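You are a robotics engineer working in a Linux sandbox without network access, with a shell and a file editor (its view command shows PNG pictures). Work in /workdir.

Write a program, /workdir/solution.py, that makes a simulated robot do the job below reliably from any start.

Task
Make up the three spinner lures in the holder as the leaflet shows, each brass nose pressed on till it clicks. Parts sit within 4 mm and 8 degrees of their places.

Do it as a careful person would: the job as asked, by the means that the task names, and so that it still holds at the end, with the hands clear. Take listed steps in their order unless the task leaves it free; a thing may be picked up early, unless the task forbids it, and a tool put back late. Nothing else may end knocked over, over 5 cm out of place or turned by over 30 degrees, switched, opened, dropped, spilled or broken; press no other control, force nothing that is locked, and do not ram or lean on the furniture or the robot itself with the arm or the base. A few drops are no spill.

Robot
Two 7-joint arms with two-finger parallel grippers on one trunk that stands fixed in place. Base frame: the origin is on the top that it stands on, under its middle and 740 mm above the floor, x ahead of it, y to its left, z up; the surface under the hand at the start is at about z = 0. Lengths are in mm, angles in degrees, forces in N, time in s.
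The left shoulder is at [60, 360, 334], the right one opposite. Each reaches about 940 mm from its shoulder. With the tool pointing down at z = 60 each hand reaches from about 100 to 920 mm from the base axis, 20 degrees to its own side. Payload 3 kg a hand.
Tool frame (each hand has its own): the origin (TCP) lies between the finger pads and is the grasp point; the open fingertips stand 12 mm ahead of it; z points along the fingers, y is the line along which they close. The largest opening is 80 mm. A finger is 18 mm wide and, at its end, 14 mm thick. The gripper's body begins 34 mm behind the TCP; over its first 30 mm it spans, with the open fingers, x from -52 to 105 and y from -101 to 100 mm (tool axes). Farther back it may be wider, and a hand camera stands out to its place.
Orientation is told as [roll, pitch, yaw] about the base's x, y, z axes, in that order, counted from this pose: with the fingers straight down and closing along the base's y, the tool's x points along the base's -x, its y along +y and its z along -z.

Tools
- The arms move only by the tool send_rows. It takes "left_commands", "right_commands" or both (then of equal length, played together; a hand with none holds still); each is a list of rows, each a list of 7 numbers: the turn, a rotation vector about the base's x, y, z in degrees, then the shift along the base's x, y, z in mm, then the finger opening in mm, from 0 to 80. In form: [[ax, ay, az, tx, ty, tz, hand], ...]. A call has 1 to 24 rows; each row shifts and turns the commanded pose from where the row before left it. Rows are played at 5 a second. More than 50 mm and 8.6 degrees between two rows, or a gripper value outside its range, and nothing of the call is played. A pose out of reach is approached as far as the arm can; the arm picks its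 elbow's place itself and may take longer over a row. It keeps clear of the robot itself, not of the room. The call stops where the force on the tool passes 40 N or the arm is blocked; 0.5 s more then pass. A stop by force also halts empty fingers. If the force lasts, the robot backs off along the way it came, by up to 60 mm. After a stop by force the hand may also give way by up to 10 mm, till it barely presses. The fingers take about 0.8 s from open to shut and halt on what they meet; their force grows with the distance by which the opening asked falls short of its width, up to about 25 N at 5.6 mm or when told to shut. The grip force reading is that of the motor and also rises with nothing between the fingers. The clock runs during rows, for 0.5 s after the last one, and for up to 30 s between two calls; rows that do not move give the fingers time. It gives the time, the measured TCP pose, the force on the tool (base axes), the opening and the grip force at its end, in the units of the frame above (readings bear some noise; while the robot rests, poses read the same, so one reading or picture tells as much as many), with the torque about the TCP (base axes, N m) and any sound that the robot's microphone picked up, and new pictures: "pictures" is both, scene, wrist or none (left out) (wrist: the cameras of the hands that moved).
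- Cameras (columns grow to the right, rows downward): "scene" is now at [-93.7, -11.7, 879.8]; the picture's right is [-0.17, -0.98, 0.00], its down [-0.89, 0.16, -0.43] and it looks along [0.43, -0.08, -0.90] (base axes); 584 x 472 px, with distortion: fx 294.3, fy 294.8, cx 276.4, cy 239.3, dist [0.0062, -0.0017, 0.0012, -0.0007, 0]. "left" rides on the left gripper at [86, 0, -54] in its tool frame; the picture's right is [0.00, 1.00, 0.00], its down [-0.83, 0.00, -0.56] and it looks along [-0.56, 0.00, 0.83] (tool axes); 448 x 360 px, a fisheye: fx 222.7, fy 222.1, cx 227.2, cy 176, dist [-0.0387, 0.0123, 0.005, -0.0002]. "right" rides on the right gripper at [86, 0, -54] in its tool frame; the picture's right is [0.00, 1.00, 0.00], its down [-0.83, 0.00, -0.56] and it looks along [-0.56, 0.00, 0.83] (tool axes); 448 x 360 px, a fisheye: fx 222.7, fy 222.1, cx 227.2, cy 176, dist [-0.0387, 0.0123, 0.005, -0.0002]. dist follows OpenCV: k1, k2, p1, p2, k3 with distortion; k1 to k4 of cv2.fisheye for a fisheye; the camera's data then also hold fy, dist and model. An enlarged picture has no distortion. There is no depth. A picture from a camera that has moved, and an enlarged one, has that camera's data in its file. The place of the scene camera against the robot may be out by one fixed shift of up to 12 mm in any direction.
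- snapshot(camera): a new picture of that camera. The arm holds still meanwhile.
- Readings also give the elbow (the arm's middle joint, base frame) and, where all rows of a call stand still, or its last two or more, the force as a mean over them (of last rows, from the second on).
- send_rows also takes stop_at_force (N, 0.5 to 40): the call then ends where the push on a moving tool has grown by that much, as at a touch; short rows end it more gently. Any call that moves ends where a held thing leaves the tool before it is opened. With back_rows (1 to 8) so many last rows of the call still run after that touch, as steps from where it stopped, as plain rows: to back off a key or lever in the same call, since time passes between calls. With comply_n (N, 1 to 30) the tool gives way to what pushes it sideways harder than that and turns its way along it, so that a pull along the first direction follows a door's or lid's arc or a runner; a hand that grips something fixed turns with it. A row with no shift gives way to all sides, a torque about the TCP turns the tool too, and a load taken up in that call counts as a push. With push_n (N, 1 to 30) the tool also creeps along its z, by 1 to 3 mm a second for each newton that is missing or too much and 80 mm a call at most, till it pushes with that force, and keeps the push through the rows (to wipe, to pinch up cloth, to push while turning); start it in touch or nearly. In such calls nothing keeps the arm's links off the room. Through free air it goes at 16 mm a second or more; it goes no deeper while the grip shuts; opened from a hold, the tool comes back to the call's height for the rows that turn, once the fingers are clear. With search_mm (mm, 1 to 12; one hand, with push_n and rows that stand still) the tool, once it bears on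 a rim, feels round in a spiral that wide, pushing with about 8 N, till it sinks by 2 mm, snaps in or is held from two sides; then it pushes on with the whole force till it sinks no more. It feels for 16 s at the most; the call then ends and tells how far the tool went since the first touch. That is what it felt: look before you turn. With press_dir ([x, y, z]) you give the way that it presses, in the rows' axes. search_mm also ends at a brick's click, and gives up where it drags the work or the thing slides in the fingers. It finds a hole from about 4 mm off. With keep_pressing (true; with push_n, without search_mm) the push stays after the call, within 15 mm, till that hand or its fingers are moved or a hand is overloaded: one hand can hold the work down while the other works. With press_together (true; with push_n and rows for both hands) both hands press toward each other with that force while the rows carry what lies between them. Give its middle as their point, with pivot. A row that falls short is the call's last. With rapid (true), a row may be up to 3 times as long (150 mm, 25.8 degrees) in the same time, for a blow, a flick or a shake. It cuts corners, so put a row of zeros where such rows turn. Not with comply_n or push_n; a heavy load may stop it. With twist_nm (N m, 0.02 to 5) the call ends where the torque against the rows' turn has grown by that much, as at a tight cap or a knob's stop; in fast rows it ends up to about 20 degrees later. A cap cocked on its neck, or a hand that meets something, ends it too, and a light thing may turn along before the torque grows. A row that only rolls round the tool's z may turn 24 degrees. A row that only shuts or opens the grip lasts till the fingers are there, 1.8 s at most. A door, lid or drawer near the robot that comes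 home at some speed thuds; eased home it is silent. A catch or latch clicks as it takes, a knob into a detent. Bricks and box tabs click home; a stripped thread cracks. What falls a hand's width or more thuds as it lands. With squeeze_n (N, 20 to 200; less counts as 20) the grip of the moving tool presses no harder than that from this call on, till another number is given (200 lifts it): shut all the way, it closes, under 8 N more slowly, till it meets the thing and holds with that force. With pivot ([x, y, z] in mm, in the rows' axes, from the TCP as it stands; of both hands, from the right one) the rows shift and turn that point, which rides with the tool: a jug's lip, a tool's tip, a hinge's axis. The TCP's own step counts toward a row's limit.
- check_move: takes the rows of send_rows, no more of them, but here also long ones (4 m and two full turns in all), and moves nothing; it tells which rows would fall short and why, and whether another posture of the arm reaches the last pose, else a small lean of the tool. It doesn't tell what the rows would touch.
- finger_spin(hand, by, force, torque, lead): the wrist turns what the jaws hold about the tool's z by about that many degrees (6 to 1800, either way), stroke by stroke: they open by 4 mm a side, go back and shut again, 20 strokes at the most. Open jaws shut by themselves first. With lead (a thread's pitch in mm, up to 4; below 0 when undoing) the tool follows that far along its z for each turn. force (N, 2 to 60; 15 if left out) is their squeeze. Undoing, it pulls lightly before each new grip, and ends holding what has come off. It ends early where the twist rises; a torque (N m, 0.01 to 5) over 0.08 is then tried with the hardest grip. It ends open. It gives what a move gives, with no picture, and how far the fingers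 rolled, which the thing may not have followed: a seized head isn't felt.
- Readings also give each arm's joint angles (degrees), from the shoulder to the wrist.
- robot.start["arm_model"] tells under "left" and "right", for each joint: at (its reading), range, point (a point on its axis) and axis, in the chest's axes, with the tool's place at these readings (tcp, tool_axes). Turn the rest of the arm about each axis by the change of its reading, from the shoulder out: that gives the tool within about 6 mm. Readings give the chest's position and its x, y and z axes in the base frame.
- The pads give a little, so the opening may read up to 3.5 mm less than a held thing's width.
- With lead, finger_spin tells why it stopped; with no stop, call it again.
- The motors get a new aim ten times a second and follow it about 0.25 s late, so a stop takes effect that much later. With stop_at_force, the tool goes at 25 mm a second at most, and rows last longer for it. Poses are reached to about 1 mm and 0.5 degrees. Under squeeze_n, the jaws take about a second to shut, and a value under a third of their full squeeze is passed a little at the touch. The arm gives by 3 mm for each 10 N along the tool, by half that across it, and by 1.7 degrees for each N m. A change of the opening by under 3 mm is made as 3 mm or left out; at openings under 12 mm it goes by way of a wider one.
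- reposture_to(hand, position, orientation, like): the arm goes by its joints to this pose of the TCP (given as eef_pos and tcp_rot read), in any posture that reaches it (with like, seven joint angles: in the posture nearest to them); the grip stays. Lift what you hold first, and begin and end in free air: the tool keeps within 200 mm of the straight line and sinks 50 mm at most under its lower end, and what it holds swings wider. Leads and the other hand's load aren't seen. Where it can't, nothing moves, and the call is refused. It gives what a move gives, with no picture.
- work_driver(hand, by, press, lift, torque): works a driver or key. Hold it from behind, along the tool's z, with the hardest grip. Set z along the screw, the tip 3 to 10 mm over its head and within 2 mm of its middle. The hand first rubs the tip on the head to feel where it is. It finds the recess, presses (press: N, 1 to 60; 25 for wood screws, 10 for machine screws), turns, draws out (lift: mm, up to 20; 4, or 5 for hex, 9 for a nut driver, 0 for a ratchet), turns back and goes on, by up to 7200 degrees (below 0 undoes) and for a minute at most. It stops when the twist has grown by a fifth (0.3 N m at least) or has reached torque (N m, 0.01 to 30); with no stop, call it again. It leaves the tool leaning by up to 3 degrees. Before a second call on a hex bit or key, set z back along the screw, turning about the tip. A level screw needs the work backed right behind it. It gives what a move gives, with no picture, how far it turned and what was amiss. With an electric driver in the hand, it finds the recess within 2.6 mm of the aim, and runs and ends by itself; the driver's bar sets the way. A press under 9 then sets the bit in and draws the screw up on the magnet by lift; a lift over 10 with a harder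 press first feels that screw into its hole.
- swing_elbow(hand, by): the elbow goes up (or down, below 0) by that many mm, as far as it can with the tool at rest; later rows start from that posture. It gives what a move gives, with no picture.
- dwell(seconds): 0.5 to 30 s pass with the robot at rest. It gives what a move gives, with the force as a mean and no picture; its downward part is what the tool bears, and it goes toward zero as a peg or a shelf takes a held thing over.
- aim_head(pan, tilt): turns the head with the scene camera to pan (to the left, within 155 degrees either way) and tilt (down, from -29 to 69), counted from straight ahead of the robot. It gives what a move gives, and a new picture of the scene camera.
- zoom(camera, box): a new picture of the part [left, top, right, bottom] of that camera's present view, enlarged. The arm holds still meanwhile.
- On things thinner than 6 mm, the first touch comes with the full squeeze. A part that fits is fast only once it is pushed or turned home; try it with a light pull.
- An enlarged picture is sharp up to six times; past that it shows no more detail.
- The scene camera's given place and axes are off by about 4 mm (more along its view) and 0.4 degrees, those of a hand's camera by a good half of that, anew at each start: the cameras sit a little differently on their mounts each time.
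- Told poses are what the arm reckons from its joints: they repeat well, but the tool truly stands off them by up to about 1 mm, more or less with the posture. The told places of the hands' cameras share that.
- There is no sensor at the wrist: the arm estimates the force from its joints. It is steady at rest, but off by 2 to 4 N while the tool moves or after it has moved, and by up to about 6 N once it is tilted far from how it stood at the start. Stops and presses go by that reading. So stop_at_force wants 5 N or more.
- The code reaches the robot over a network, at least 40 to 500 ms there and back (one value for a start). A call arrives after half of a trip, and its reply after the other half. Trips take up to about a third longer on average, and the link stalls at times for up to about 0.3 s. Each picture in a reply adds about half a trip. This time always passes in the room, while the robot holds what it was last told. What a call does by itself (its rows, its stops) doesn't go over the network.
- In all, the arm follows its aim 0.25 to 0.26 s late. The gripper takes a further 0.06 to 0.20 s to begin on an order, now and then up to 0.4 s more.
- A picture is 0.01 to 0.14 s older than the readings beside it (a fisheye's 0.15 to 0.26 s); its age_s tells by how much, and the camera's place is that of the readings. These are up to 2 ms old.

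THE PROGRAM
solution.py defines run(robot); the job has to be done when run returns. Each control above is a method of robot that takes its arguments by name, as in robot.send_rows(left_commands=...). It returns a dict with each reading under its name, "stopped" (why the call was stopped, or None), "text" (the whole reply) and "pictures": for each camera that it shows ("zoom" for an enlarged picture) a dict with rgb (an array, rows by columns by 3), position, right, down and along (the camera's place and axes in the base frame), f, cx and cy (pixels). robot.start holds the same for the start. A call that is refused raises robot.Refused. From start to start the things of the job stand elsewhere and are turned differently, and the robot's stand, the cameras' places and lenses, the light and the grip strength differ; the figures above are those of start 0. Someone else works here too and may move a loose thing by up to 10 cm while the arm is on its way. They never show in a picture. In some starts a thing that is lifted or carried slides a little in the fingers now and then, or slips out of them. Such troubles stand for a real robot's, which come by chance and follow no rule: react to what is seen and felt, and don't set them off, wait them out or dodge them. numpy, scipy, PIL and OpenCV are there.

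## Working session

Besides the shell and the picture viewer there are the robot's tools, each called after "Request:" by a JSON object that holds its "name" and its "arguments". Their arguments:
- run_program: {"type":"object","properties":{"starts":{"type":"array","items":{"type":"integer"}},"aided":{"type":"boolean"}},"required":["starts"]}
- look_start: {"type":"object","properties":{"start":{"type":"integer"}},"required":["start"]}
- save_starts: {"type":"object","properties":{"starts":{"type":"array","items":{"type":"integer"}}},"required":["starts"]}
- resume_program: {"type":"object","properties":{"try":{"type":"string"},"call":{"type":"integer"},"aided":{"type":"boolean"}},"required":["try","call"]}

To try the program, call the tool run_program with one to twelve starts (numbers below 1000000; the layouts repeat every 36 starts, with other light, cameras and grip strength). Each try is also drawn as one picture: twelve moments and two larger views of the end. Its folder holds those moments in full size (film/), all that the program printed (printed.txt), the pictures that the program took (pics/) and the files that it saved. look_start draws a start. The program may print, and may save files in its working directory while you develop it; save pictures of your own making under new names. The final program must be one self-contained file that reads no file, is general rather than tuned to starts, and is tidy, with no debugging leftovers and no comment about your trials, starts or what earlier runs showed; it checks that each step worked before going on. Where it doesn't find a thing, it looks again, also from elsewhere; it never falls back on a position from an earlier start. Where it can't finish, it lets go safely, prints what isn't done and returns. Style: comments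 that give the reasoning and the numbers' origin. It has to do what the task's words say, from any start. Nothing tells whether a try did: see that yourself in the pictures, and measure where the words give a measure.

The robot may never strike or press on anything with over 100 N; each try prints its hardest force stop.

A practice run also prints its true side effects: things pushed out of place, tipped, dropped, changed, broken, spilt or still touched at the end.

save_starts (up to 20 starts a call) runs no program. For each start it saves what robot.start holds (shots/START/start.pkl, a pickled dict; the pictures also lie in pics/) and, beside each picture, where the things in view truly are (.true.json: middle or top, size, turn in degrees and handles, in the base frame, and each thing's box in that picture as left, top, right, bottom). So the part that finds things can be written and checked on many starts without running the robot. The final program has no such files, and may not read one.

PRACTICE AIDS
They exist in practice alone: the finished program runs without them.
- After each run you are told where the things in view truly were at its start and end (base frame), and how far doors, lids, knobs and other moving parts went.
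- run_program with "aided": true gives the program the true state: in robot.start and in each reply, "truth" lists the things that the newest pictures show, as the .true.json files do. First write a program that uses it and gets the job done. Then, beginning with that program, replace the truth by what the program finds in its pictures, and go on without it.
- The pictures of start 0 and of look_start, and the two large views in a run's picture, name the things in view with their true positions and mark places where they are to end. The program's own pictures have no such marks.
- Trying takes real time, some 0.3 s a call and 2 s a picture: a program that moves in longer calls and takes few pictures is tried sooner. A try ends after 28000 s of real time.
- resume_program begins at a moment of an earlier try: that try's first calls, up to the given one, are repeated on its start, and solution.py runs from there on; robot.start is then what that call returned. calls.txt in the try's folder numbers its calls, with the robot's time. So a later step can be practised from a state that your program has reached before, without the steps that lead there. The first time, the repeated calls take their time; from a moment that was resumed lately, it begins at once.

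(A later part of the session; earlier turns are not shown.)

```bash
cd /workdir; cat src/g_bench.py src/h_know.py
```

```text
# ---------------------------------------------------------------------------------------------
# The bench
# ---------------------------------------------------------------------------------------------

def best_rectangle(image, length, width, yaws):
    """Column, row and turn of the rectangle (in pixels) that stands out most from its border."""
    reach = int(np.hypot(length, width) / 2) + 8
    x, y = np.meshgrid(*[np.arange(-reach, reach + 1.0)] * 2)
    best = []
    for yaw in yaws:
        edge = beside(block((0, 0), yaw, length, width, 0), np.dstack([x, y]))
        inner, border = edge < 0, (edge > 0) & (edge < 6)
        scores = cv2.filter2D(image, -1, (inner / inner.sum() - border / border.sum()).astype(np.float32))
        _, score, _, (column, row) = cv2.minMaxLoc(scores)
        best.append((score, column, row, yaw))
    return max(best)


def shadow(obstacle, eye, z):
    """Points that span what an obstacle hides from a camera, on the level z."""
    x, y, cos, sin, half_length, half_width, rounding, top = obstacle
    corners = cuboid(2 * half_length, 2 * half_width, min(top, 0.7 * eye[2])) @ [[cos, sin, 0], [-sin, cos, 0], [0, 0, 1]]
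    corners = (corners[:, None] + circle(rounding + 2, 0, (x, y), sides=12)).reshape(-1, 3)
    return eye + (corners - eye) * (eye[2] - z) / (eye[2] - corners[:, 2:])


class Bench:
    """Where the large things stand. `inward` points at the wall, `along` runs beside it."""

    def __init__(self, robot):
        self.robot = robot
        # The robot stands on the bench at 45 degrees to the wall, its head turned to the work.
        self.side = 1 if robot.start["head pan, tilt"][0] < 0 else -1
        self.inward, self.along = heading(45 * self.side), heading(-45 * self.side)
        self.camera_error = np.zeros(6)
        self.tiles, self.boards, self.holder, self.rack, self.leaflet = [], [], None, None, None

    def spot(self, inward, along, z=0.0):
        return np.multiply.outer(inward, self.inward) + np.multiply.outer(along, self.along) + z * UP

    def photograph(self):
        """Cover the reach of both arms with enlarged pictures of the head camera."""
        whole = Picture(self.robot.aim_head(pan=-30 * self.side, tilt=62)["pictures"]["scene"])
        boxes = [whole.box_round(self.spot(inward, along), 175) for inward in (-20, 260) for along in (20, 280, 540, 800)]
        self.tiles = [Picture(self.robot.zoom(camera="scene", box=box)["pictures"]["zoom"]) for box in boxes]

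    @property
    def pictures(self):
        return [tile.corrected(self.camera_error) for tile in self.tiles]

    def uncorrected(self, place):
        """Where something that is seen at the place would be seen without the camera's correction."""
        raw, picture = self.tiles[0], self.pictures[0]
        return raw.eye + raw.axes @ picture.axes.T @ (place - picture.eye)

    def top_view(self, pictures, pitch, z, obstacles=()):
        """The pictures joined into a view from above, with the grey of the bench as 1 in each colour.

        Returns the view, where it is known, and the places of its pixels. What the obstacles hide
        is left out.
        """
        points = self.spot(*np.meshgrid(np.arange(-240, 500, pitch), np.arange(-130, 980, pitch), indexing="ij"), z)
        view, known = np.ones(points.shape, np.float32), np.zeros(points.shape[:2], bool)
        for picture in pictures:
            colours, inside = picture.sample(points)
            colours, inside = colours + np.float32(8), inside.astype(np.uint8)
            for obstacle in obstacles:
                hidden = (shadow(obstacle, picture.eye, z) - points[0, 0]) @ np.c_[self.along, self.inward] / pitch
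                cv2.fillConvexPoly(inside, cv2.convexHull(np.round(hidden).astype(np.int32)), 0)
            shared, new = (inside > 0) & known, (inside > 0) & ~known
            if new.any():
                # Each picture has an exposure of its own.
                ratios = view[shared] / colours[shared] if shared.sum() > 100 else 1 / colours[new]
                view[new] = colours[new] * np.median(ratios, axis=0)
                known |= new
        if known.any():
            view[known] /= np.median(view[known], axis=0)
        return view, known, points

    def map(self):
        """Find the leaflet, the holder, the two boards and the rack."""
        pitch = 2.0
        view, _, points = self.top_view(self.pictures, pitch, 6)
        inward = points @ self.inward
        light = cv2.blur(view.min(axis=2), (3, 3))
        wood = (view[..., 0] > 1.5 * view[..., 2]).astype(np.float32)

        count, labels, stats, _ = cv2.connectedComponentsWithStats(((light > 1.3) & (inward > 200)).astype(np.uint8))
        paper = labels == 1 + np.argmax(stats[1:, cv2.CC_STAT_AREA]) if count > 1 else labels < 0
        if paper.sum() * pitch ** 2 < 8000:
            raise Setback("the leaflet is not to be seen")
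        # Its foot is the longest side of its outline that faces the robot.
        hull = cv2.approxPolyDP(cv2.convexHull(cv2.findNonZero(paper.astype(np.uint8))), 2, True)[:, 0]
        sides = [(a, b) for a, b in zip(hull, np.roll(hull, -1, axis=0)) if b[0] > a[0]]
        a, b = (points[row, column] for column, row in max(sides, key=lambda ends: ends[1][0] - ends[0][0]))
        self.leaflet = at_height((a + b) / 2, 0), unit(b - a)
        behind = (points - self.leaflet[0]) @ self.behind_leaflet > -6

        def find(shape, image, yaws):
            length, width, _ = np.ptp(shape.points, axis=0)
            score, column, row, yaw = best_rectangle(image, length / pitch, width / pitch, yaws)
            if score < 0.15:
                raise Setback(f"the {shape.name} is not to be seen")
            direction = np.cos(np.radians(yaw)) * self.along + np.sin(np.radians(yaw)) * self.inward
            fit = self.measure(Fit(shape, at_height(points[row, column], 0), turn(yaw_of(direction) * UP)))
            image[beside(self.outline(fit), points) < 4] = image.min()
            return fit

        if self.holder is None:
            self.holder = find(HOLDER, np.where(behind | (inward < -40), 1, np.clip(light, 1, 1.6)), range(-6, 7, 3))
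        wood[behind] = 0
        self.boards = [find(BOARD, wood, range(-90, 90, 3)) for _ in range(2)]
        self.rack = find(RACK, wood, range(-90, 90, 3))

    def measure(self, guess):
        """Fit a thing that stands flat on the bench in the head camera's pictures."""
        pictures = sorted(self.pictures, key=lambda p: np.abs(p.project(guess.middle) - np.array(p.rgb.shape[1::-1]) / 2).max())[:2]
        guesses = [replace(guess, axes=turn(yaw * UP) @ guess.axes) for yaw in (-3, -1.5, 0, 1.5, 3)]
        return refine(scan(guesses, pictures, lattice(18, 1), blur=1.5)[0], pictures, (3, 3, 0), (0, 0, 2))

    @property
    def behind_leaflet(self):
        return self.side * np.cross(UP, self.leaflet[1])

    @staticmethod
    def outline(fit):
        return block(fit.place, yaw_of(fit.axes[:, 0]), *np.ptp(fit.shape.points, axis=0))

    def ground(self, place):
        return BOARD_TOP * any(beside(self.outline(board), place) < 0 for board in self.boards)

    def robot_parts(self):
        """The wall, the head's mast with its foot, and the arms' bases."""
        return [block(self.spot(1050, 0), yaw_of(self.inward), 1000, 4000, 2000),
                post((0, 0), 52, 70), block((-15, 0), 0, 160, 42, 105, 6), block((-160, 0), 0, 240, 140, 130),
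                post((60, 360), 95, 420), post((60, -360), 95, 420)]

    def tall_things(self):
        """All that stands up from the bench, but for the boards."""
        if self.leaflet is None:
            # Not mapped yet: keep above the leaflet's height everywhere.
            return self.robot_parts() + [block(self.spot(250, 450), yaw_of(self.along), 1000, 700, 270)]
        things = self.robot_parts() + [self.outline(self.holder), self.outline(self.rack)]
        yaw = yaw_of(self.holder.axes[:, 0])
        for x in (-30, 30):
            # The holder's four lugs, with their bolts.
            things.append(block(self.holder.place + x * self.holder.axes[:, 0], yaw, 24, 92, 4))
            things += [post(self.holder.place + self.holder.axes @ [x, y, 0], 6.5, 9) for y in (-35, 35)]
        # The leaflet is a tent 420 wide, 193 deep and 265 high.
        foot, direction = self.leaflet
        for z in np.arange(0, 265, 26.5):
            things.append(block(foot + 96 * self.behind_leaflet, yaw_of(direction), 430, 197 - z * 193 / 265, z + 26.5))
        return things

    def obstacles(self):
        # The mast leans back from its foot, so it hides less of the bench than this post would.
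        things = self.tall_things() + [post((0, 0), 22, 1200)]
        for board in self.boards:
            things.append(self.outline(board))
            things += [post(board.place + board.axes @ [x, y, 0], 2, 18) for x in (-62, 0, 62) for y in (-36, 36)]
        return things

    def blobs(self, pictures, standing):
        """Places where something the size of a part stands out, with its strength, the plainest first.

        `standing` holds further obstacles that are to be left out of the pictures.
        """
        pitch = 1.5
        view, known, points = self.top_view(pictures, pitch, 8, self.tall_things() + standing)
        tone = np.log(cv2.GaussianBlur(view, (0, 0), 0.5))
        # What is hidden is taken for bare bench, as bright as the bench near by.
        bare = (known & (np.abs(tone[..., 0] - tone[..., 2]) < 0.15)).astype(np.float32)
        near = cv2.blur(tone * bare[..., None], (61, 61)) / (cv2.blur(bare, (61, 61))[..., None] + 1e-3)
        tone = np.where(known[..., None], tone, near)
        # Channels: brightness, and two of hue, which no shadow changes.
        tone = cv2.transform(tone, np.array([[0.6, 0.6, 0.6], [1.4, 0, -1.4], [0.8, -1.6, 0.8]]))
        # A part differs from what lies round it in every direction; the edge of a board does not.
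        yaws = [*range(0, 360, 20), *(yaw_of(board.axes[:, 0]) + k for board in self.boards for k in (0, 90, 180, 270))]
        contrast = np.full(known.shape, 0.6, np.float32)
        for yaw in yaws:
            differences = []
            for distance in (17, 30):
                column, row = distance / pitch * heading(yaw) @ np.c_[self.along, self.inward]
                step = tone - cv2.warpAffine(tone, np.float32([[1, 0, -column], [0, 1, -row]]), known.shape[::-1],
                                             borderMode=cv2.BORDER_REPLICATE)
                # Shadows take away up to about a quarter of the light.
                step[..., 0] = np.maximum(np.maximum(step[..., 0], 0), -0.7 * step[..., 0] - 0.25)
                differences.append(np.sqrt(cv2.transform(step ** 2, np.ones((1, 3)))))
            contrast = np.minimum(contrast, np.maximum(*differences))
        strength = cv2.GaussianBlur(np.maximum(contrast - 0.07, 0) * known, (0, 0), 4.5 / pitch)
        peaks = (strength == cv2.dilate(strength, np.ones((11, 11)))) & (strength > 0.05)
        return sorted(zip(strength[peaks], points[peaks]), key=lambda peak: -peak[0])


# ---------------------------------------------------------------------------------------------
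# Telling the parts apart
# ---------------------------------------------------------------------------------------------

SURE = 0.55  # a part that is there bears out 0.6 to 0.9 of its outline, clutter up to 0.45


def attitudes(shape, leaning):
    """Axes in which the shape rests on a flat top or, if `leaning`, against an edge as well."""
    # Each entry: roll about the shape's x, pitch about its y, and the yaws worth telling apart.
    if shape is PROPELLER:
        flat = [(0, 0, range(0, 180, 10)), (90, 0, range(0, 180, 10))]
        more = [(roll, pitch, range(0, 180, 10)) for roll, pitch in ((30, 0), (-30, 0))]
        more += [(roll, 18, range(0, 360, 10)) for roll in (0, 45, 90, 135)]
    elif shape is NOSE:
        flat = [(0, 0, range(0, 180, 15)), (0, 90, range(0, 360, 12))]
        more = [(0, pitch, range(0, 360, 12)) for pitch in (22, 45, 68, 112)]
    elif shape is BODY:
        flat = [(0, 0, [0]), (0, 90, range(0, 360, 5))]
        more = [(0, pitch, range(0, 360, 5)) for pitch in (70, 80, 98)]
    else:
        flat = [(0, 0, [0]), (0, 90, range(0, 180, 20))]
        more = [(0, pitch, range(0, 360, 30)) for pitch in (22, 45, 68)]
    return [turn(yaw * UP) @ turn([0, pitch, 0]) @ turn([roll, 0, 0])
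            for roll, pitch, yaws in flat + (more if leaning else []) for yaw in yaws]


def recognise(pictures, place, shapes, obstacles, reach=14):
    """The best fit of any of the shapes with its middle within `reach` of the place, or None."""
    hidden = covered_by(obstacles, place)

    def guesses(shape, middle, leaning):
        return [Fit(shape, middle - axes @ shape.middle, axes) for axes in attitudes(shape, leaning)]

    fits = []
    for shape in shapes:
        # A part's middle may be anywhere from 5 above the bench to 7 above the holder.
        rough = scan(guesses(shape, at_height(place, 17), False), pictures, lattice(reach, 1.2, range(-12, 16, 3)), 1.2)[0]
        if rough.share > 0.2:
            close = scan(guesses(shape, rough.middle, True), pictures, lattice(4, 0.8, range(-4, 5, 2)))
            close = close[:3] + [guess for guess in close[3:] if guess.tilt < 1][:1]
            close = [refine(guess, pictures, (2, 2, 2), (12, 12, 12), hidden=hidden) for guess in close]
            # A bead looks much the same from all sides; in doubt it stands as beads mostly do.
            fits.append(max(close, key=lambda fit: fit.share + 0.04 * (fit.tilt < 8)))
    # A straight edge can pass for a lying nose, but that nose would lie half inside something.
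    fits = [fit for fit in fits if fit.share > SURE and fit.length > 30
            and not any(beside(thing, fit.middle) < 2 and fit.middle[2] < thing[-1] for thing in obstacles)]
    if not fits:
        return None
    fit = max(fits, key=lambda fit: fit.evidence)
    if fit.shape not in (NOSE, BODY) and fit.tilt > 90:
        fit = fit.turned(180 * fit.axes[:, 0])  # beads and propellers are alike at both ends
    return coloured(settled(fit), pictures)


def find_standing(guesses, pictures, hidden, reach, heights=(0,), sway=1):
    """A thing that stands like a guess, give or take `sway` degrees, within `reach` and at one of the heights; or None."""
    rough = scan(guesses, pictures, lattice(reach, 0.8, heights), hidden=hidden)[0]
    fit = refine(rough, pictures, (2, 2, min(np.ptp(heights), 2)), (sway, sway, 5), hidden=hidden)
    return coloured(fit, pictures) if fit.share > SURE and fit.length > 15 else None


def find_hole(place, pictures):
    """The rim of the holder's hole that lies within 4 mm of the place, or None."""
    hole = refine(scan([Fit(HOLE, place, np.eye(3))], pictures, lattice(4, 0.5))[0], pictures, (2, 2, 0), (0, 0, 0))
    return hole if hole.share > 0.6 else None


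def settled(fit):
    """A fit that is all but upright or lying is exactly so, and rests on the nearest top."""
    for pitch in (0, 90):
        if abs(fit.tilt - pitch) < 6:
            fit = fit.turned((fit.tilt - pitch) * unit(np.cross(fit.axes[:, 2], UP)))
    gaps = fit.points[:, 2].min() - LEVELS
    gap = gaps[np.abs(gaps).argmin()]
    return replace(fit, place=fit.place - gap * UP) if abs(gap) < 2.5 else fit


def tint_mismatch(rgb, surroundings, colour):
    rgb = np.asarray(rgb) + 4.0
    *hue, lightness = TINTS[colour]
    return np.sum((rgb / rgb.max() - hue) ** 2) + 0.03 * np.log(rgb.max() / (np.max(surroundings) + 4.0) / lightness) ** 2


def coloured(fit, pictures):
    inner, outer = [], []
    for picture in pictures:
        mask = np.zeros(picture.rgb.shape[:2], np.uint8)
        for solid in fit.shape.solids[:3 if fit.shape is PROPELLER else 1]:
            pixels = picture.project(fit.place + solid @ fit.axes.T)
            cv2.fillConvexPoly(mask, cv2.convexHull(np.round(pixels).astype(np.int32)), 1)
        inner.append(picture.rgb[cv2.erode(mask, np.ones((5, 5))) > 0])
        outer.append(picture.rgb[mask == 0])
    inner, outer = (np.median(np.vstack(pixels), axis=0) for pixels in (inner, outer))
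    return replace(fit, mismatch={colour: tint_mismatch(inner, outer, colour) for colour in PALETTE[fit.shape]})


def footprints(fit):
    """Obstacles that stand for a part."""
    if fit.shape is BODY and fit.tilt < 20:
        # As thick as the body all the way up: a thin wire would pass between the hand's balls.
        wire = 90 * fit.axes[:, 2]
        return [block(fit.place + wire / 2, yaw_of(wire), np.hypot(*wire[:2]), 0, fit.points[:, 2].max(), 7.5)]
    things = []
    for points in [fit.place + solid @ fit.axes.T for solid in fit.shape.solids] if fit.shape is BODY else [fit.points]:
        middle, (length, width), yaw = cv2.minAreaRect(points[:, :2].astype(np.float32))
        rounding = 0.4 * min(length, width)
        things.append(block(middle, yaw, length - 2 * rounding, width - 2 * rounding, points[:, 2].max(), rounding))
    return things


def camera_error(sightings, spread, slack, places, guess=(), views=0):
    """Solve for a camera's error (see Picture.corrected) from where things showed in its pictures.

    `sightings` holds (number of the view, picture, key, apparent place). places(unknowns) gives
    the true places by their keys, and `guess` starts those unknowns off. The error is expected to
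    be as large as `spread`, and each of the `views` to be out by `slack` on its own.
    """
    def misfit(values):
        error, unknowns, shifts = np.split(values, [6, 6 + len(guess)])
        true, shifts = places(unknowns), shifts.reshape(-1, 3)
        misses = [(picture.corrected(error).project(true[key] + shifts[view]) - picture.project(apparent))
                  / picture.pixels_per_mm(apparent) for view, picture, key, apparent in sightings]
        return np.r_[error / spread, shifts.ravel() / slack, np.ravel(misses) / (slack / 3)]

    values = least_squares(misfit, np.r_[np.zeros(6), guess, np.zeros(3 * views)], loss="soft_l1", f_scale=2.0).x
    return values[:6], values[6:6 + len(guess)]
```

```bash
cd /workdir; cat src/i_scout.py
```

```text
# ---------------------------------------------------------------------------------------------
# Keeping track of where everything is
# ---------------------------------------------------------------------------------------------

@dataclass(eq=False)
class Lure:
    mark: int                                  # index into MARKS
    hole: np.ndarray                           # the middle of its rim
    parts: dict = field(default_factory=dict)  # what sits on it so far, by shape
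    clicked: bool = False
    doubtful: bool = False                     # whether a part may have got onto it unseen
    trouble: str = ""                          # why the work on it was given up


class Scout:
    """Knows the bench and the parts on it, and takes the arms there. One arm is out at a time."""

    def __init__(self, robot):
        self.bench = Bench(robot)
        near, far = ("right", "left")[::self.bench.side]
        # Parked like this, the arms are out of each other's way and of the head camera's view.
        self.arms = [Arm(robot, far, [32, -42, 0, 135, 0, 87, 0], self.bench.spot(130, 290, 250)),
                     Arm(robot, near, [-60, -10, 0, 125, 0, 65, 0], self.bench.spot(130, 560, 250))]
        self.active = None
        self.parts, self.lures = [], []
        self.unsure = []     # obstacles for bodies that may stand about unmeasured
        self.blanks = []     # places where a close look found nothing
        self.clues = []      # places near which a part has gone missing
        self.sightings = []  # (place by a hand camera, place by the uncorrected head camera)

    def placed(self):
        return [fit for lure in self.lures for fit in lure.parts.values()]

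    def obstacles(self, arm=None, without=()):
        things = self.bench.obstacles() + self.unsure
        things += [thing for fit in self.parts + self.placed() if fit not in without for thing in footprints(fit)]
        for other in self.arms:
            if arm not in (None, other):
                things += [post(other.base, 100, 750), post(other.home_place, 120, 900)]
        return things

    def park(self):
        if self.active:
            self.active.travel(self.obstacles(self.active), self.active.home)
            self.active = None

    def go(self, poses, load=()):
        """Bring an arm above the cheapest of the poses that it finds a way to, and return that."""
        poses = [pose for pose in poses if np.isfinite(pose.cost)]
        for _ in range(min(len(poses), 6)):
            pose = min(poses, key=lambda pose: pose.price)
            if pose.arm is not self.active:
                self.park()
                self.active = pose.arm
            try:
                pose.arm.travel(self.obstacles(pose.arm), pose.posture, load)
                return pose
            except Setback:
                pose.shun()
                poses.remove(pose)
        raise Setback("no arm finds a way there")

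    def viewpoints(self, arm, place, yaws, tilts, distances, spread, subject=None):
        """Poses that aim the hand camera at the place, dearer the more of it is hidden from them."""
        grid = np.array(list(itertools.product(yaws, tilts, distances)), float)
        axes = np.array([tool_axes(yaw, tilt) for yaw, tilt, _ in grid])
        poses = arm.rate(self.obstacles(arm), place - axes[:, :, 2] * grid[:, 2:], axes, arm.gap,
                         shifts=[(0, y, 8) for y in np.linspace(-spread - 6, spread + 6, 5)])
        hidden, ring = covered_by(self.obstacles(without=[subject]), place), place + circle(9, 3, sides=6)[:6]
        for pose, (_, tilt, distance) in zip(poses, grid):
            if np.isfinite(pose.cost):
                eyes = [pose.place + pose.axes @ (arm.mount[0] + [0, side * spread, 0]) for side in (-1, 1)]
                pose.cost += 0.4 * distance + 0.2 * abs(tilt) + sum(60 * hidden(ring, eye).mean() for eye in eyes)
                pose.cost += 0.04 * np.abs(pose.posture - arm.posture).sum()
        return poses

    def glance(self, place, reach, subject=None, like=None):
        """Two close pictures of a place, and the pose they were taken from.

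        An arm's error changes with its posture, so what is to be gripped in the pose `like` is
        best measured from one much like it.
        """
        yaws = np.arange(0, 360, 30) + (yaw_of(like.axes[:, 1]) if like else 0)
        poses = [pose for arm in ([like.arm] if like else self.arms)
                 for pose in self.viewpoints(arm, place, yaws, (-15, 0, 15, 30, 45), (55, 85, 125), 28, subject)]
        for pose in poses if like else ():
            pose.cost += 0.25 * np.abs(pose.posture - like.posture).sum()
        pose = self.go(poses)
        try:
            return pose.arm.look_twice(place, reach, 28), pose
        except Setback:
            pose.shun()
            raise

    def set_up(self):
        """Map the bench, set the cameras right on the holder and read its marks."""
        bench = self.bench
        if not bench.tiles:
            for arm in self.arms:
                arm.move(at_height(arm.place, max(arm.place[2], 400)), step=45)
                arm.set_fingers(30)
                arm.travel(bench.obstacles(), arm.home)
        self.park()
        bench.photograph()
        bench.map()
        self.unsure = [block(bench.rack.place, yaw_of(bench.rack.axes[:, 0]), 2 * RACK_PITCH, 0, WIRE_TIP, 20)]
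        apparent = bench.uncorrected(at_height(bench.holder.place, HOLDER_TOP))
        pictures = [picture for arm in self.arms[::-1] for picture in self.calibrate(arm)]
        self.sightings = [(at_height(bench.holder.place, HOLDER_TOP), apparent)]
        self.correct_head()
        self.read_marks(pictures)

    def calibrate(self, arm):
        """Find a hand camera's error, and the holder's place, from views of the holes from all round."""
        holder, pictures, sightings = self.bench.holder, [], []
        middle, arm.camera_error = at_height(holder.place, HOLDER_TOP), np.zeros(6)
        for yaw in yaw_of(self.bench.inward) + np.arange(0, 360, 60):
            try:
                self.go(self.viewpoints(arm, middle, yaw + np.array([-15, 0, 15]), (-25, -12, 0, 15, 30), (60, 90), 0))
            except Setback:
                continue
            pictures.append(arm.look(middle, 85))
            guesses = [Fit(HOLES, holder.place, turn(change * UP) @ holder.axes) for change in (-1.5, 0, 1.5)]
            row = scan(guesses, pictures[-1:], lattice(24, 1), blur=1.2)[0]
            for k in (-1, 0, 1):
                hole = find_hole(row.place + row.axes @ [k * HOLE_PITCH, 0, HOLDER_TOP], pictures[-1:])
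                if hole:
                    sightings.append((len(pictures) - 1, pictures[-1], k, hole.place))
        if len(sightings) < 7:
            raise Setback(f"the {arm.side} camera does not see the holder's holes")

        def holes(pose):
            return {k: at_height(pose, HOLDER_TOP) + k * HOLE_PITCH * heading(pose[2]) for k in (-1, 0, 1)}

        # The mounts are out by some 2.5 mm and 0.25 degrees, the arm by 0.35 mm from view to view.
        arm.camera_error, pose = camera_error(sightings, np.repeat([2.5, 0.25], 3), 0.35, holes,
                                              [*holder.place[:2], yaw_of(holder.axes[:, 0])], len(pictures))
        self.bench.holder = Fit(HOLDER, at_height(pose, 0), turn(pose[2] * UP))
        return [picture.corrected(arm.camera_error) for picture in pictures]

    def correct_head(self):
        """Set the head camera right by what the hand cameras have measured, and map the bench anew."""
        places = [place for place, _ in self.sightings]
        sightings = [(index, self.bench.tiles[0], index, apparent) for index, (_, apparent) in enumerate(self.sightings)]
        self.bench.camera_error, _ = camera_error(sightings, np.repeat([8, 0.4], 3), 1.2, lambda _: places, views=len(places))
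        self.bench.map()

    def read_marks(self, pictures):
        """Each hole has a coloured mark below it, on the holder's front."""
        holder, mismatch = self.bench.holder, np.zeros((3, 3))
        holes = [holder.place + holder.axes @ [k * HOLE_PITCH, 0, HOLDER_TOP] for k in (-1, 0, 1)]
        front = -np.sign(holder.axes[:, 1] @ self.bench.inward) * holder.axes[:, 1]
        patch = 24 * front + np.array([[holder.axes @ [x, 0, z] for x in (-6, 0, 6)] for z in (-14, -12, -10)])
        for picture, (column, hole) in itertools.product(pictures, enumerate(holes)):
            colours, inside = picture.sample(hole + patch)
            if inside.all() and unit(picture.eye - hole - patch[1, 1]) @ front > 0.2:
                rgb, surroundings = (np.median(pixels, axis=(0, 1)) for pixels in (colours, picture.rgb))
                mismatch[:, column] += [tint_mismatch(rgb, surroundings, colour) for colour in MARKS]
        if not mismatch.all():
            raise Setback("the holder's marks are not to be seen")
        self.lures = [Lure(mark, holes[column]) for mark, column in zip(*linear_sum_assignment(mismatch))]

    def inspect(self, place, shapes, subject=None, like=None):
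        """Look closely at a place, and list what is found there in place of `subject`.

        With no shapes given, the place is the foot of a standing body.
        """
        obstacles = self.obstacles(without=[subject])
        if shapes:
            pictures, pose = self.glance(place, 36, subject, like)
            fit = recognise(pictures, place, shapes, obstacles)
        else:
            pictures, pose = self.glance(place + 45 * UP, 55, subject, like)
            hidden = covered_by([self.bench.outline(self.bench.rack)], place)
            # The rack's holes are wide enough for a body to lean by 15 degrees.
            leans = [np.zeros(3)] + [lean * heading(yaw) for lean in (9, 14) for yaw in range(0, 360, 15)]
            fit = find_standing([Fit(BODY, place, turn(lean)) for lean in leans], pictures, hidden, 14, sway=2)
            fit = fit and settled(fit)
        if fit is None:
            pose.shun()  # so that a second look comes from elsewhere
        self.parts = [part for part in self.parts if part is not subject
                      and not (fit and level_distance(part.middle, fit.middle) < 8)] + [fit] * bool(fit)
        return fit

    def remeasure(self, part, like=None):
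        standing = part.shape is BODY and part.tilt < 20
        fit = self.inspect(*((part.place, []) if standing else (part.middle, [part.shape])), part, like)
        if fit is None:
            self.unsure += [post(part.place, 30, WIRE_TIP)] * standing
            self.clues.append(part.middle)
            raise Setback(f"the {part.shape.name} is no longer where it was")
        return fit

    def lacking(self, shape):
        """The lures that still wait for such a part."""
        return [lure for lure in self.lures if shape not in lure.parts and not lure.trouble]

    def missing(self):
        return [shape for shape in SEAT if sum(part.shape is shape for part in self.parts) < len(self.lacking(shape))]

    def take_stock(self):
        """Measure the bodies in the rack, then whatever stands out in the head camera's pictures."""
        rack = self.bench.rack
        slots = [rack.place + rack.axes @ [k * RACK_PITCH, 0, RACK_FLOOR] for k in (-1, 0, 1)]
        slots = [slot for slot in slots if all(level_distance(slot, part.place) > 12 for part in self.parts)]
        for slot in slots:
            if BODY in self.missing():
                self.unsure = [post(other, 25, WIRE_TIP) for other in slots]
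                self.inspect(slot, [])
        self.follow(self.bench.pictures)

    def follow(self, pictures, from_head=True):
        """Inspect the blobs in the pictures that no known part explains, until nothing is missing."""
        standing = [thing for fit in self.parts + self.placed() if fit.points[:, 2].max() > 45 for thing in footprints(fit)]
        leads = [(strength - 0.2 * sum(level_distance(place, blank) < 10 for blank in self.blanks), place)
                 for strength, place in self.bench.blobs(pictures, standing)]
        # Blobs over 0.3 are parts, and are taken in one pass along the bench; weaker ones may be.
        for strength, place in sorted(leads, key=lambda lead: (-min(lead[0], 0.3), lead[1] @ self.bench.along)):
            missing = self.missing()
            if BODY not in missing:
                self.unsure = []
            if not missing or strength < 0:
                break
            if any(beside(thing, place) < 6 for part in self.parts for thing in footprints(part)):
                continue
            try:
                fit = self.inspect(place, [shape for shape in SEAT if shape is not BODY or BODY in missing])
            except Setback:
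                fit = None
            if fit is None:
                self.blanks.append(place)
            elif from_head:
                self.sightings.append((fit.middle, self.bench.uncorrected(place)))
        if BODY not in self.missing():
            self.unsure = []

    def survey(self):
        self.park()
        self.bench.photograph()
        self.bench.map()
        self.take_stock()

    def sweep(self, places):
        """Search round the places with the hand cameras, which see what is hidden from the head."""
        for place in places:
            if not self.missing():
                break
            try:
                pose = self.go([pose for arm in self.arms for pose in
                                self.viewpoints(arm, at_height(place, 8), range(0, 360, 45), (0, 20, 40), (200,), 0)])
                self.follow([pose.arm.look(at_height(place, 8), 135)], from_head=False)
            except Setback:
                continue

    def search_near(self):
        clues, self.clues = self.clues, []
        self.sweep(clues[::-1])

    def search_everywhere(self):
        self.sweep([self.bench.spot(inward, along) for along in (400, 200, 600, 0, 800) for inward in (100, -100, 300)])

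    def choices(self, shape, lure):
        """The known parts of that shape that have the lure's colour, the one seen last first."""
        wanted = [PALETTE[shape][other.mark] for other in self.lacking(shape)]
        parts = [part for part in self.parts[::-1] if part.shape is shape]
        mismatch = np.reshape([part.mismatch[colour] for part in parts for colour in wanted], (len(parts), len(wanted)))
        colours = [part.colour for part in parts]
        if len(parts) >= len(wanted):
            # In a full set, the best sharing out is safer than one part's own best match.
            for row, column in zip(*linear_sum_assignment(mismatch)):
                colours[row] = wanted[column] if mismatch[row, column] < 0.1 else colours[row]
        return [part for part, colour in zip(parts, colours) if colour == PALETTE[shape][lure.mark]]

    def find(self, shape, lure):
        """The part of that shape for the lure. It is searched for if need be."""
        for search in (self.search_near, self.survey, self.search_everywhere):
            if not self.choices(shape, lure):
                search()
        for part in self.choices(shape, lure):
            return part
        raise Lost(f"the {PALETTE[shape][lure.mark]} {shape.name} is nowhere to be seen")
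```

```bash
cd /workdir; cat src/j_plan.py
```

```text
# ---------------------------------------------------------------------------------------------
# Planning grips
# ---------------------------------------------------------------------------------------------

YAWS = np.arange(0, 360, 15.0)
LIFT = 40.0   # a grip is come down on from this high: enough to draw a body from the rack
HOVER = 12.0  # a part's height over the wire or the hole while both are measured
AGAIN = 100   # the cost of having to handle a part once more


@dataclass(eq=False)
class Grip:
    held: Fit     # the part in the tool frame
    tilt: float
    opening: float
    width: float  # of the part between the pads
    cost: float
    pose: Pose = None  # in which the part is taken

    @property
    def load(self):
        return [np.c_[self.held.points, np.full(len(self.held.points), 2.0)]]

    def tool_pose(self, part):
        axes = part.axes @ self.held.axes.T
        return part.place - axes @ self.held.place, axes

    def taking(self, part):
        return self.opening, *self.tool_pose(part), LIFT, self.cost

    @cached_property
    def likeness(self):
        """Equal for grips that hold the part alike, whichever side they come from."""
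        held = self.held
        spin = np.abs(held.axes[1, :2]) * (held.shape in (PROPELLER, NOSE))
        return self.opening, *np.round(np.r_[held.place / 20, held.axes[:, 2], spin], 1)


def finger_reach(tilt):
    """Height of the TCP at which the fingers' lowest corner is 1.5 above the ground."""
    return 1.5 + 12 * np.cos(np.radians(tilt)) + 9 * abs(np.sin(np.radians(tilt)))


def stands(part):
    return part.tilt < (20 if part.shape is BODY else 1)


def holds(part):
    """Ways to take a part, the usual one first: (point between the pads, yaws of the hand, width)."""
    def closing(direction):
        return yaw_of(direction) + np.array([90.0, -90.0])

    shape, bore = part.shape, part.axes[:, 2]
    if shape is PROPELLER:
        # By the hub's sides, the blades' tips or the hub's ends, whichever lie about level.
        return [(part.middle, closing(part.axes[:, k]), width) for k, width in ((1, 10.8), (0, 42.6), (2, 10))
                if abs(part.axes[2, k]) < 0.6]
    # A lying nose is taken near its shoulder, so that its foot stands out beyond the fingers.
    height, width = {BODY: (68, 2.1), NOSE: (7 if stands(part) else 11.5, 12.7), BIG_BEAD: (7, 15.6), SMALL_BEAD: (5.5, 12.8)}[shape]
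    ways = [(part.place + height * bore, YAWS if part.tilt < 1 else closing(np.cross(UP, bore)), width)]
    if shape is not BODY and abs(bore[2]) < 0.45:
        length = shape.points[:, 2].max()
        ways.append((part.place + length / 2 * bore, closing(bore), length))
    return ways


def grips(part, rough, play=6, shift=0, rise=0, cost=0):
    """The grips on a part for threading it or, if `rough`, for shifting it.

    `play` is left beside the part; the fingers are moved by `shift` along their pads and up by `rise`.
    """
    ground, found = max(part.points[:, 2].min(), 0), []
    tilts = (-30, -24, -12, 0, 12, 24, 36, 45, 50) if rough else (-24, -12, 0, 12, 24)
    for rank, (point, yaws, width) in enumerate(holds(part) if rough else holds(part)[:int(stands(part))]):
        for yaw, tilt in itertools.product(yaws, tilts):
            z = max(point[2], ground + finger_reach(tilt))
            # The pads' lowest corner is to stay under a part that lies low.
            back = max(12 * np.sin(np.radians(tilt)) - 9 * np.cos(np.radians(tilt)), 0) * (z > point[2])
            held = part.seen_from(at_height(point, z + rise) + (back + shift) * heading(yaw), tool_axes(yaw, tilt))
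            found.append(Grip(held, tilt, max(width + 2 * play, 13), width, cost + 0.3 * abs(tilt) + 15 * rank))
    return found


def rated(arm, obstacles, moves):
    """A Pose for each (opening, place, axes, rise, extra cost). Equal poses are rated once."""
    if not moves:
        return []
    openings, places, axes, rises, extras = map(np.array, zip(*moves))
    keys = np.round(np.c_[openings, places, 30 * axes.reshape(-1, 9), rises] + 0.123)
    _, first, same = np.unique(keys, axis=0, return_index=True, return_inverse=True)
    poses = arm.rate(obstacles, places[first], axes[first], openings[first], rises[first])
    return [replace(poses[k], place=place, axes=own_axes, cost=poses[k].cost + extra)
            for k, place, own_axes, extra in zip(same.ravel(), places, axes, extras)]


def takings(arm, part, obstacles, rough):
    """The grips that the arm can take on the part where it is, best first."""
    # Where the usual grip is tight, narrower, shifted and shallower ones are tried.
    variants = [(6, 0, 0, 0), (3, 0, 0, 10), (3, 4, 0, 18), (3, -4, 0, 18)]
    variants += [(2.5, shift, 3.8, 40) for shift in (0, 5, -5)] if rough else []
    found, tight = [], range(len(grips(part, rough)))
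    for variant in variants:
        options = grips(part, rough, *variant)
        poses = rated(arm, obstacles, [options[k].taking(part) for k in tight])
        found += [replace(options[k], pose=pose) for k, pose in zip(tight, poses) if np.isfinite(pose.cost)]
        tight = [k for k, pose in zip(tight, poses) if pose.room < 4]
    return sorted(found, key=lambda grip: grip.pose.price)


def distinct(grips):
    """Of grips that hold the part alike, only the first."""
    return list({grip.likeness: grip for grip in grips[::-1]}.values())


def threadings(arm, grips, lure, holder, obstacles):
    """The ways to let go of the part on the lure, as pairs of a grip and a pose."""
    chosen, moves = [], []
    for grip in distinct(grips):
        shape, seat = grip.held.shape, SEAT[grip.held.shape]
        entry = HOLDER_TOP if shape is BODY else WIRE_TIP
        # The leaflet draws blades and eyes in line with the holder.
        for yaw in yaw_of(holder.axes[:, 0]) + np.array([0, 180]) if shape in (PROPELLER, NOSE) else YAWS:
            place, axes = grip.tool_pose(Fit(shape, at_height(lure.hole, seat), turn(yaw * UP)))
            # Beads and propellers slide down by themselves. The palm is 34 behind the TCP and has
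            # to stay above the wire's tip.
            least = max(WIRE_TIP - 28 - place[2], 1)
            for drop in [0] if shape in (BODY, NOSE) else [least, least + 10]:
                chosen.append(grip)
                moves.append((grip.opening, place + drop * UP, axes, entry + HOVER - seat - drop, drop))
    return [(grip, pose) for grip, pose in zip(chosen, rated(arm, obstacles, moves)) if np.isfinite(pose.cost)]


def landed(part, ground=0):
    """How a part comes to rest when let go. A body tips at 9 degrees, the others past 33."""
    if part.shape not in (NOSE, BODY) and part.tilt > 90:
        part = part.turned(180 * part.axes[:, 0])
    pitch = 0 if part.tilt < (3 if part.shape is BODY else 23) else 90
    part = part.turned((part.tilt - pitch) * unit(np.cross(part.axes[:, 2], UP)))
    return replace(part, place=part.place + (ground - part.points[:, 2].min()) * UP)


def set_downs(grip):
    """Tilts at which the part can be put down: (tilt, the TCP's place from the spot at yaw 0, cost)."""
    held = grip.held
    bore = held.axes[:, 2] * (1 if held.shape in (NOSE, BODY) else -np.sign(held.axes[2, 2]))
    upright, options = np.degrees(np.arctan2(bore[0], -bore[2])), []
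    # Past -30 the camera would meet the bench, past 50 the back of the hand.
    standing = {round(np.clip(upright, *span)) for span in ((-30, 50), (-24, 45), (-12, 24))}
    # What cannot be stood up is laid down much as it lay.
    lying = {grip.tilt, grip.tilt - np.clip(grip.tilt, -24, 24)}
    for tilt in standing | lying:
        carried = held.carried(np.zeros(3), tool_axes(0, tilt))
        resting = 0.3 - carried.points[:, 2].min()
        drop = max(finger_reach(tilt) - resting, 0)
        if stands(landed(carried)):
            options.append((tilt, at_height(-carried.middle, resting + drop), 1.2 * abs(tilt - upright) + 3 * drop))
        elif tilt in lying:
            options.append((tilt, at_height(-carried.middle, resting + drop), AGAIN + 3 * drop))
    return options


def least_set_down(grip):
    return min(cost for _, _, cost in set_downs(grip))


def roominess(obstacles, places):
    """For each place on the bench or a board: 1 if a hand can take a part there from any side, 0 in an obstacle."""
    def wanted(obstacle):
        # Tall things are in the way of the palm and the camera, low ones of the fingers alone.
        rise = obstacle[-1] - places[:, 2]
        return np.select([rise > 33, rise > 8, rise > 1], [145, 60, 35], np.nan)

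    return np.fmin.reduce([np.ones(len(places))] + [beside(obstacle, places) / wanted(obstacle) for obstacle in obstacles])


@dataclass(eq=False)
class Drag:
    """A part that leaves no room for a grip is drawn out under the shut fingertips."""
    pose: Pose  # in which they touch its top
    shift: np.ndarray


def drags(arm, part, obstacles, obstacles_then):
    """The arm's ways to drag a part to where there will be more room, with their prices."""
    core, ground = part.place + part.shape.solids[0] @ part.axes.T, part.points[:, 2].min()
    top = at_height(core[core[:, 2] > core[:, 2].max() - 1].mean(axis=0), core[:, 2].max())
    moves = []
    for yaw, tilt in itertools.product(YAWS, (-24, 0, 24, 45)):
        axes = tool_axes(yaw, tilt)
        # Shut, the fingertips are 18 by 28. Upright they touch with their face, tilted with an edge.
        for x, y in itertools.product([-9 * np.sign(axes[2, 0])] if tilt else (0, -5, 5), (0, -7, 7)):
            moves.append((0, top - axes @ [x, y, 12], axes, LIFT, 0.6 * abs(tilt) + abs(x) + abs(y)))
    poses = sorted((pose for pose in rated(arm, obstacles, moves) if np.isfinite(pose.cost)), key=lambda pose: pose.price)[:40]

    # The part may slide along what it touches, but not into it.
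    shifts = np.array([length * heading(yaw) for yaw in YAWS for length in (30, 55, 85)])
    swept = part.points[::2] + (shifts[:, None] * np.linspace(0, 1, 12)[:, None])[:, :, None]
    free = np.ones(len(shifts), bool)
    for obstacle in obstacles:
        if obstacle[-1] > ground + 1 and beside(obstacle, top) < 120:
            gaps = beside(obstacle, swept).min(axis=2)
            free &= gaps.min(axis=1) > min(gaps[0, 0] - 1, 1)
    shifts = shifts[free]
    costs = 100 * (1 - roominess(obstacles_then, at_height(top, ground) + shifts)) + 0.15 * np.linalg.norm(shifts, axis=1)
    plans = []
    for shift, cost in sorted(zip(shifts, costs - costs.min(initial=100)), key=lambda pair: pair[1])[:8]:
        stages = rated(arm, obstacles, [(0, pose.place + share * shift, pose.axes, LIFT, 0) for pose in poses for share in (0.15, 0.35, 0.65, 1)])
        worst = np.reshape([stage.cost for stage in stages], (-1, 4)).max(axis=1)
        plans += [(pose.price + 0.5 * more + cost, Drag(pose, shift)) for pose, more in zip(poses, worst) if np.isfinite(more)]
    return plans


def best(plans):
    """The cheapest of pairs of a price and a plan."""
    return min(plans, key=lambda plan: plan[0], default=(np.inf, None))
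```

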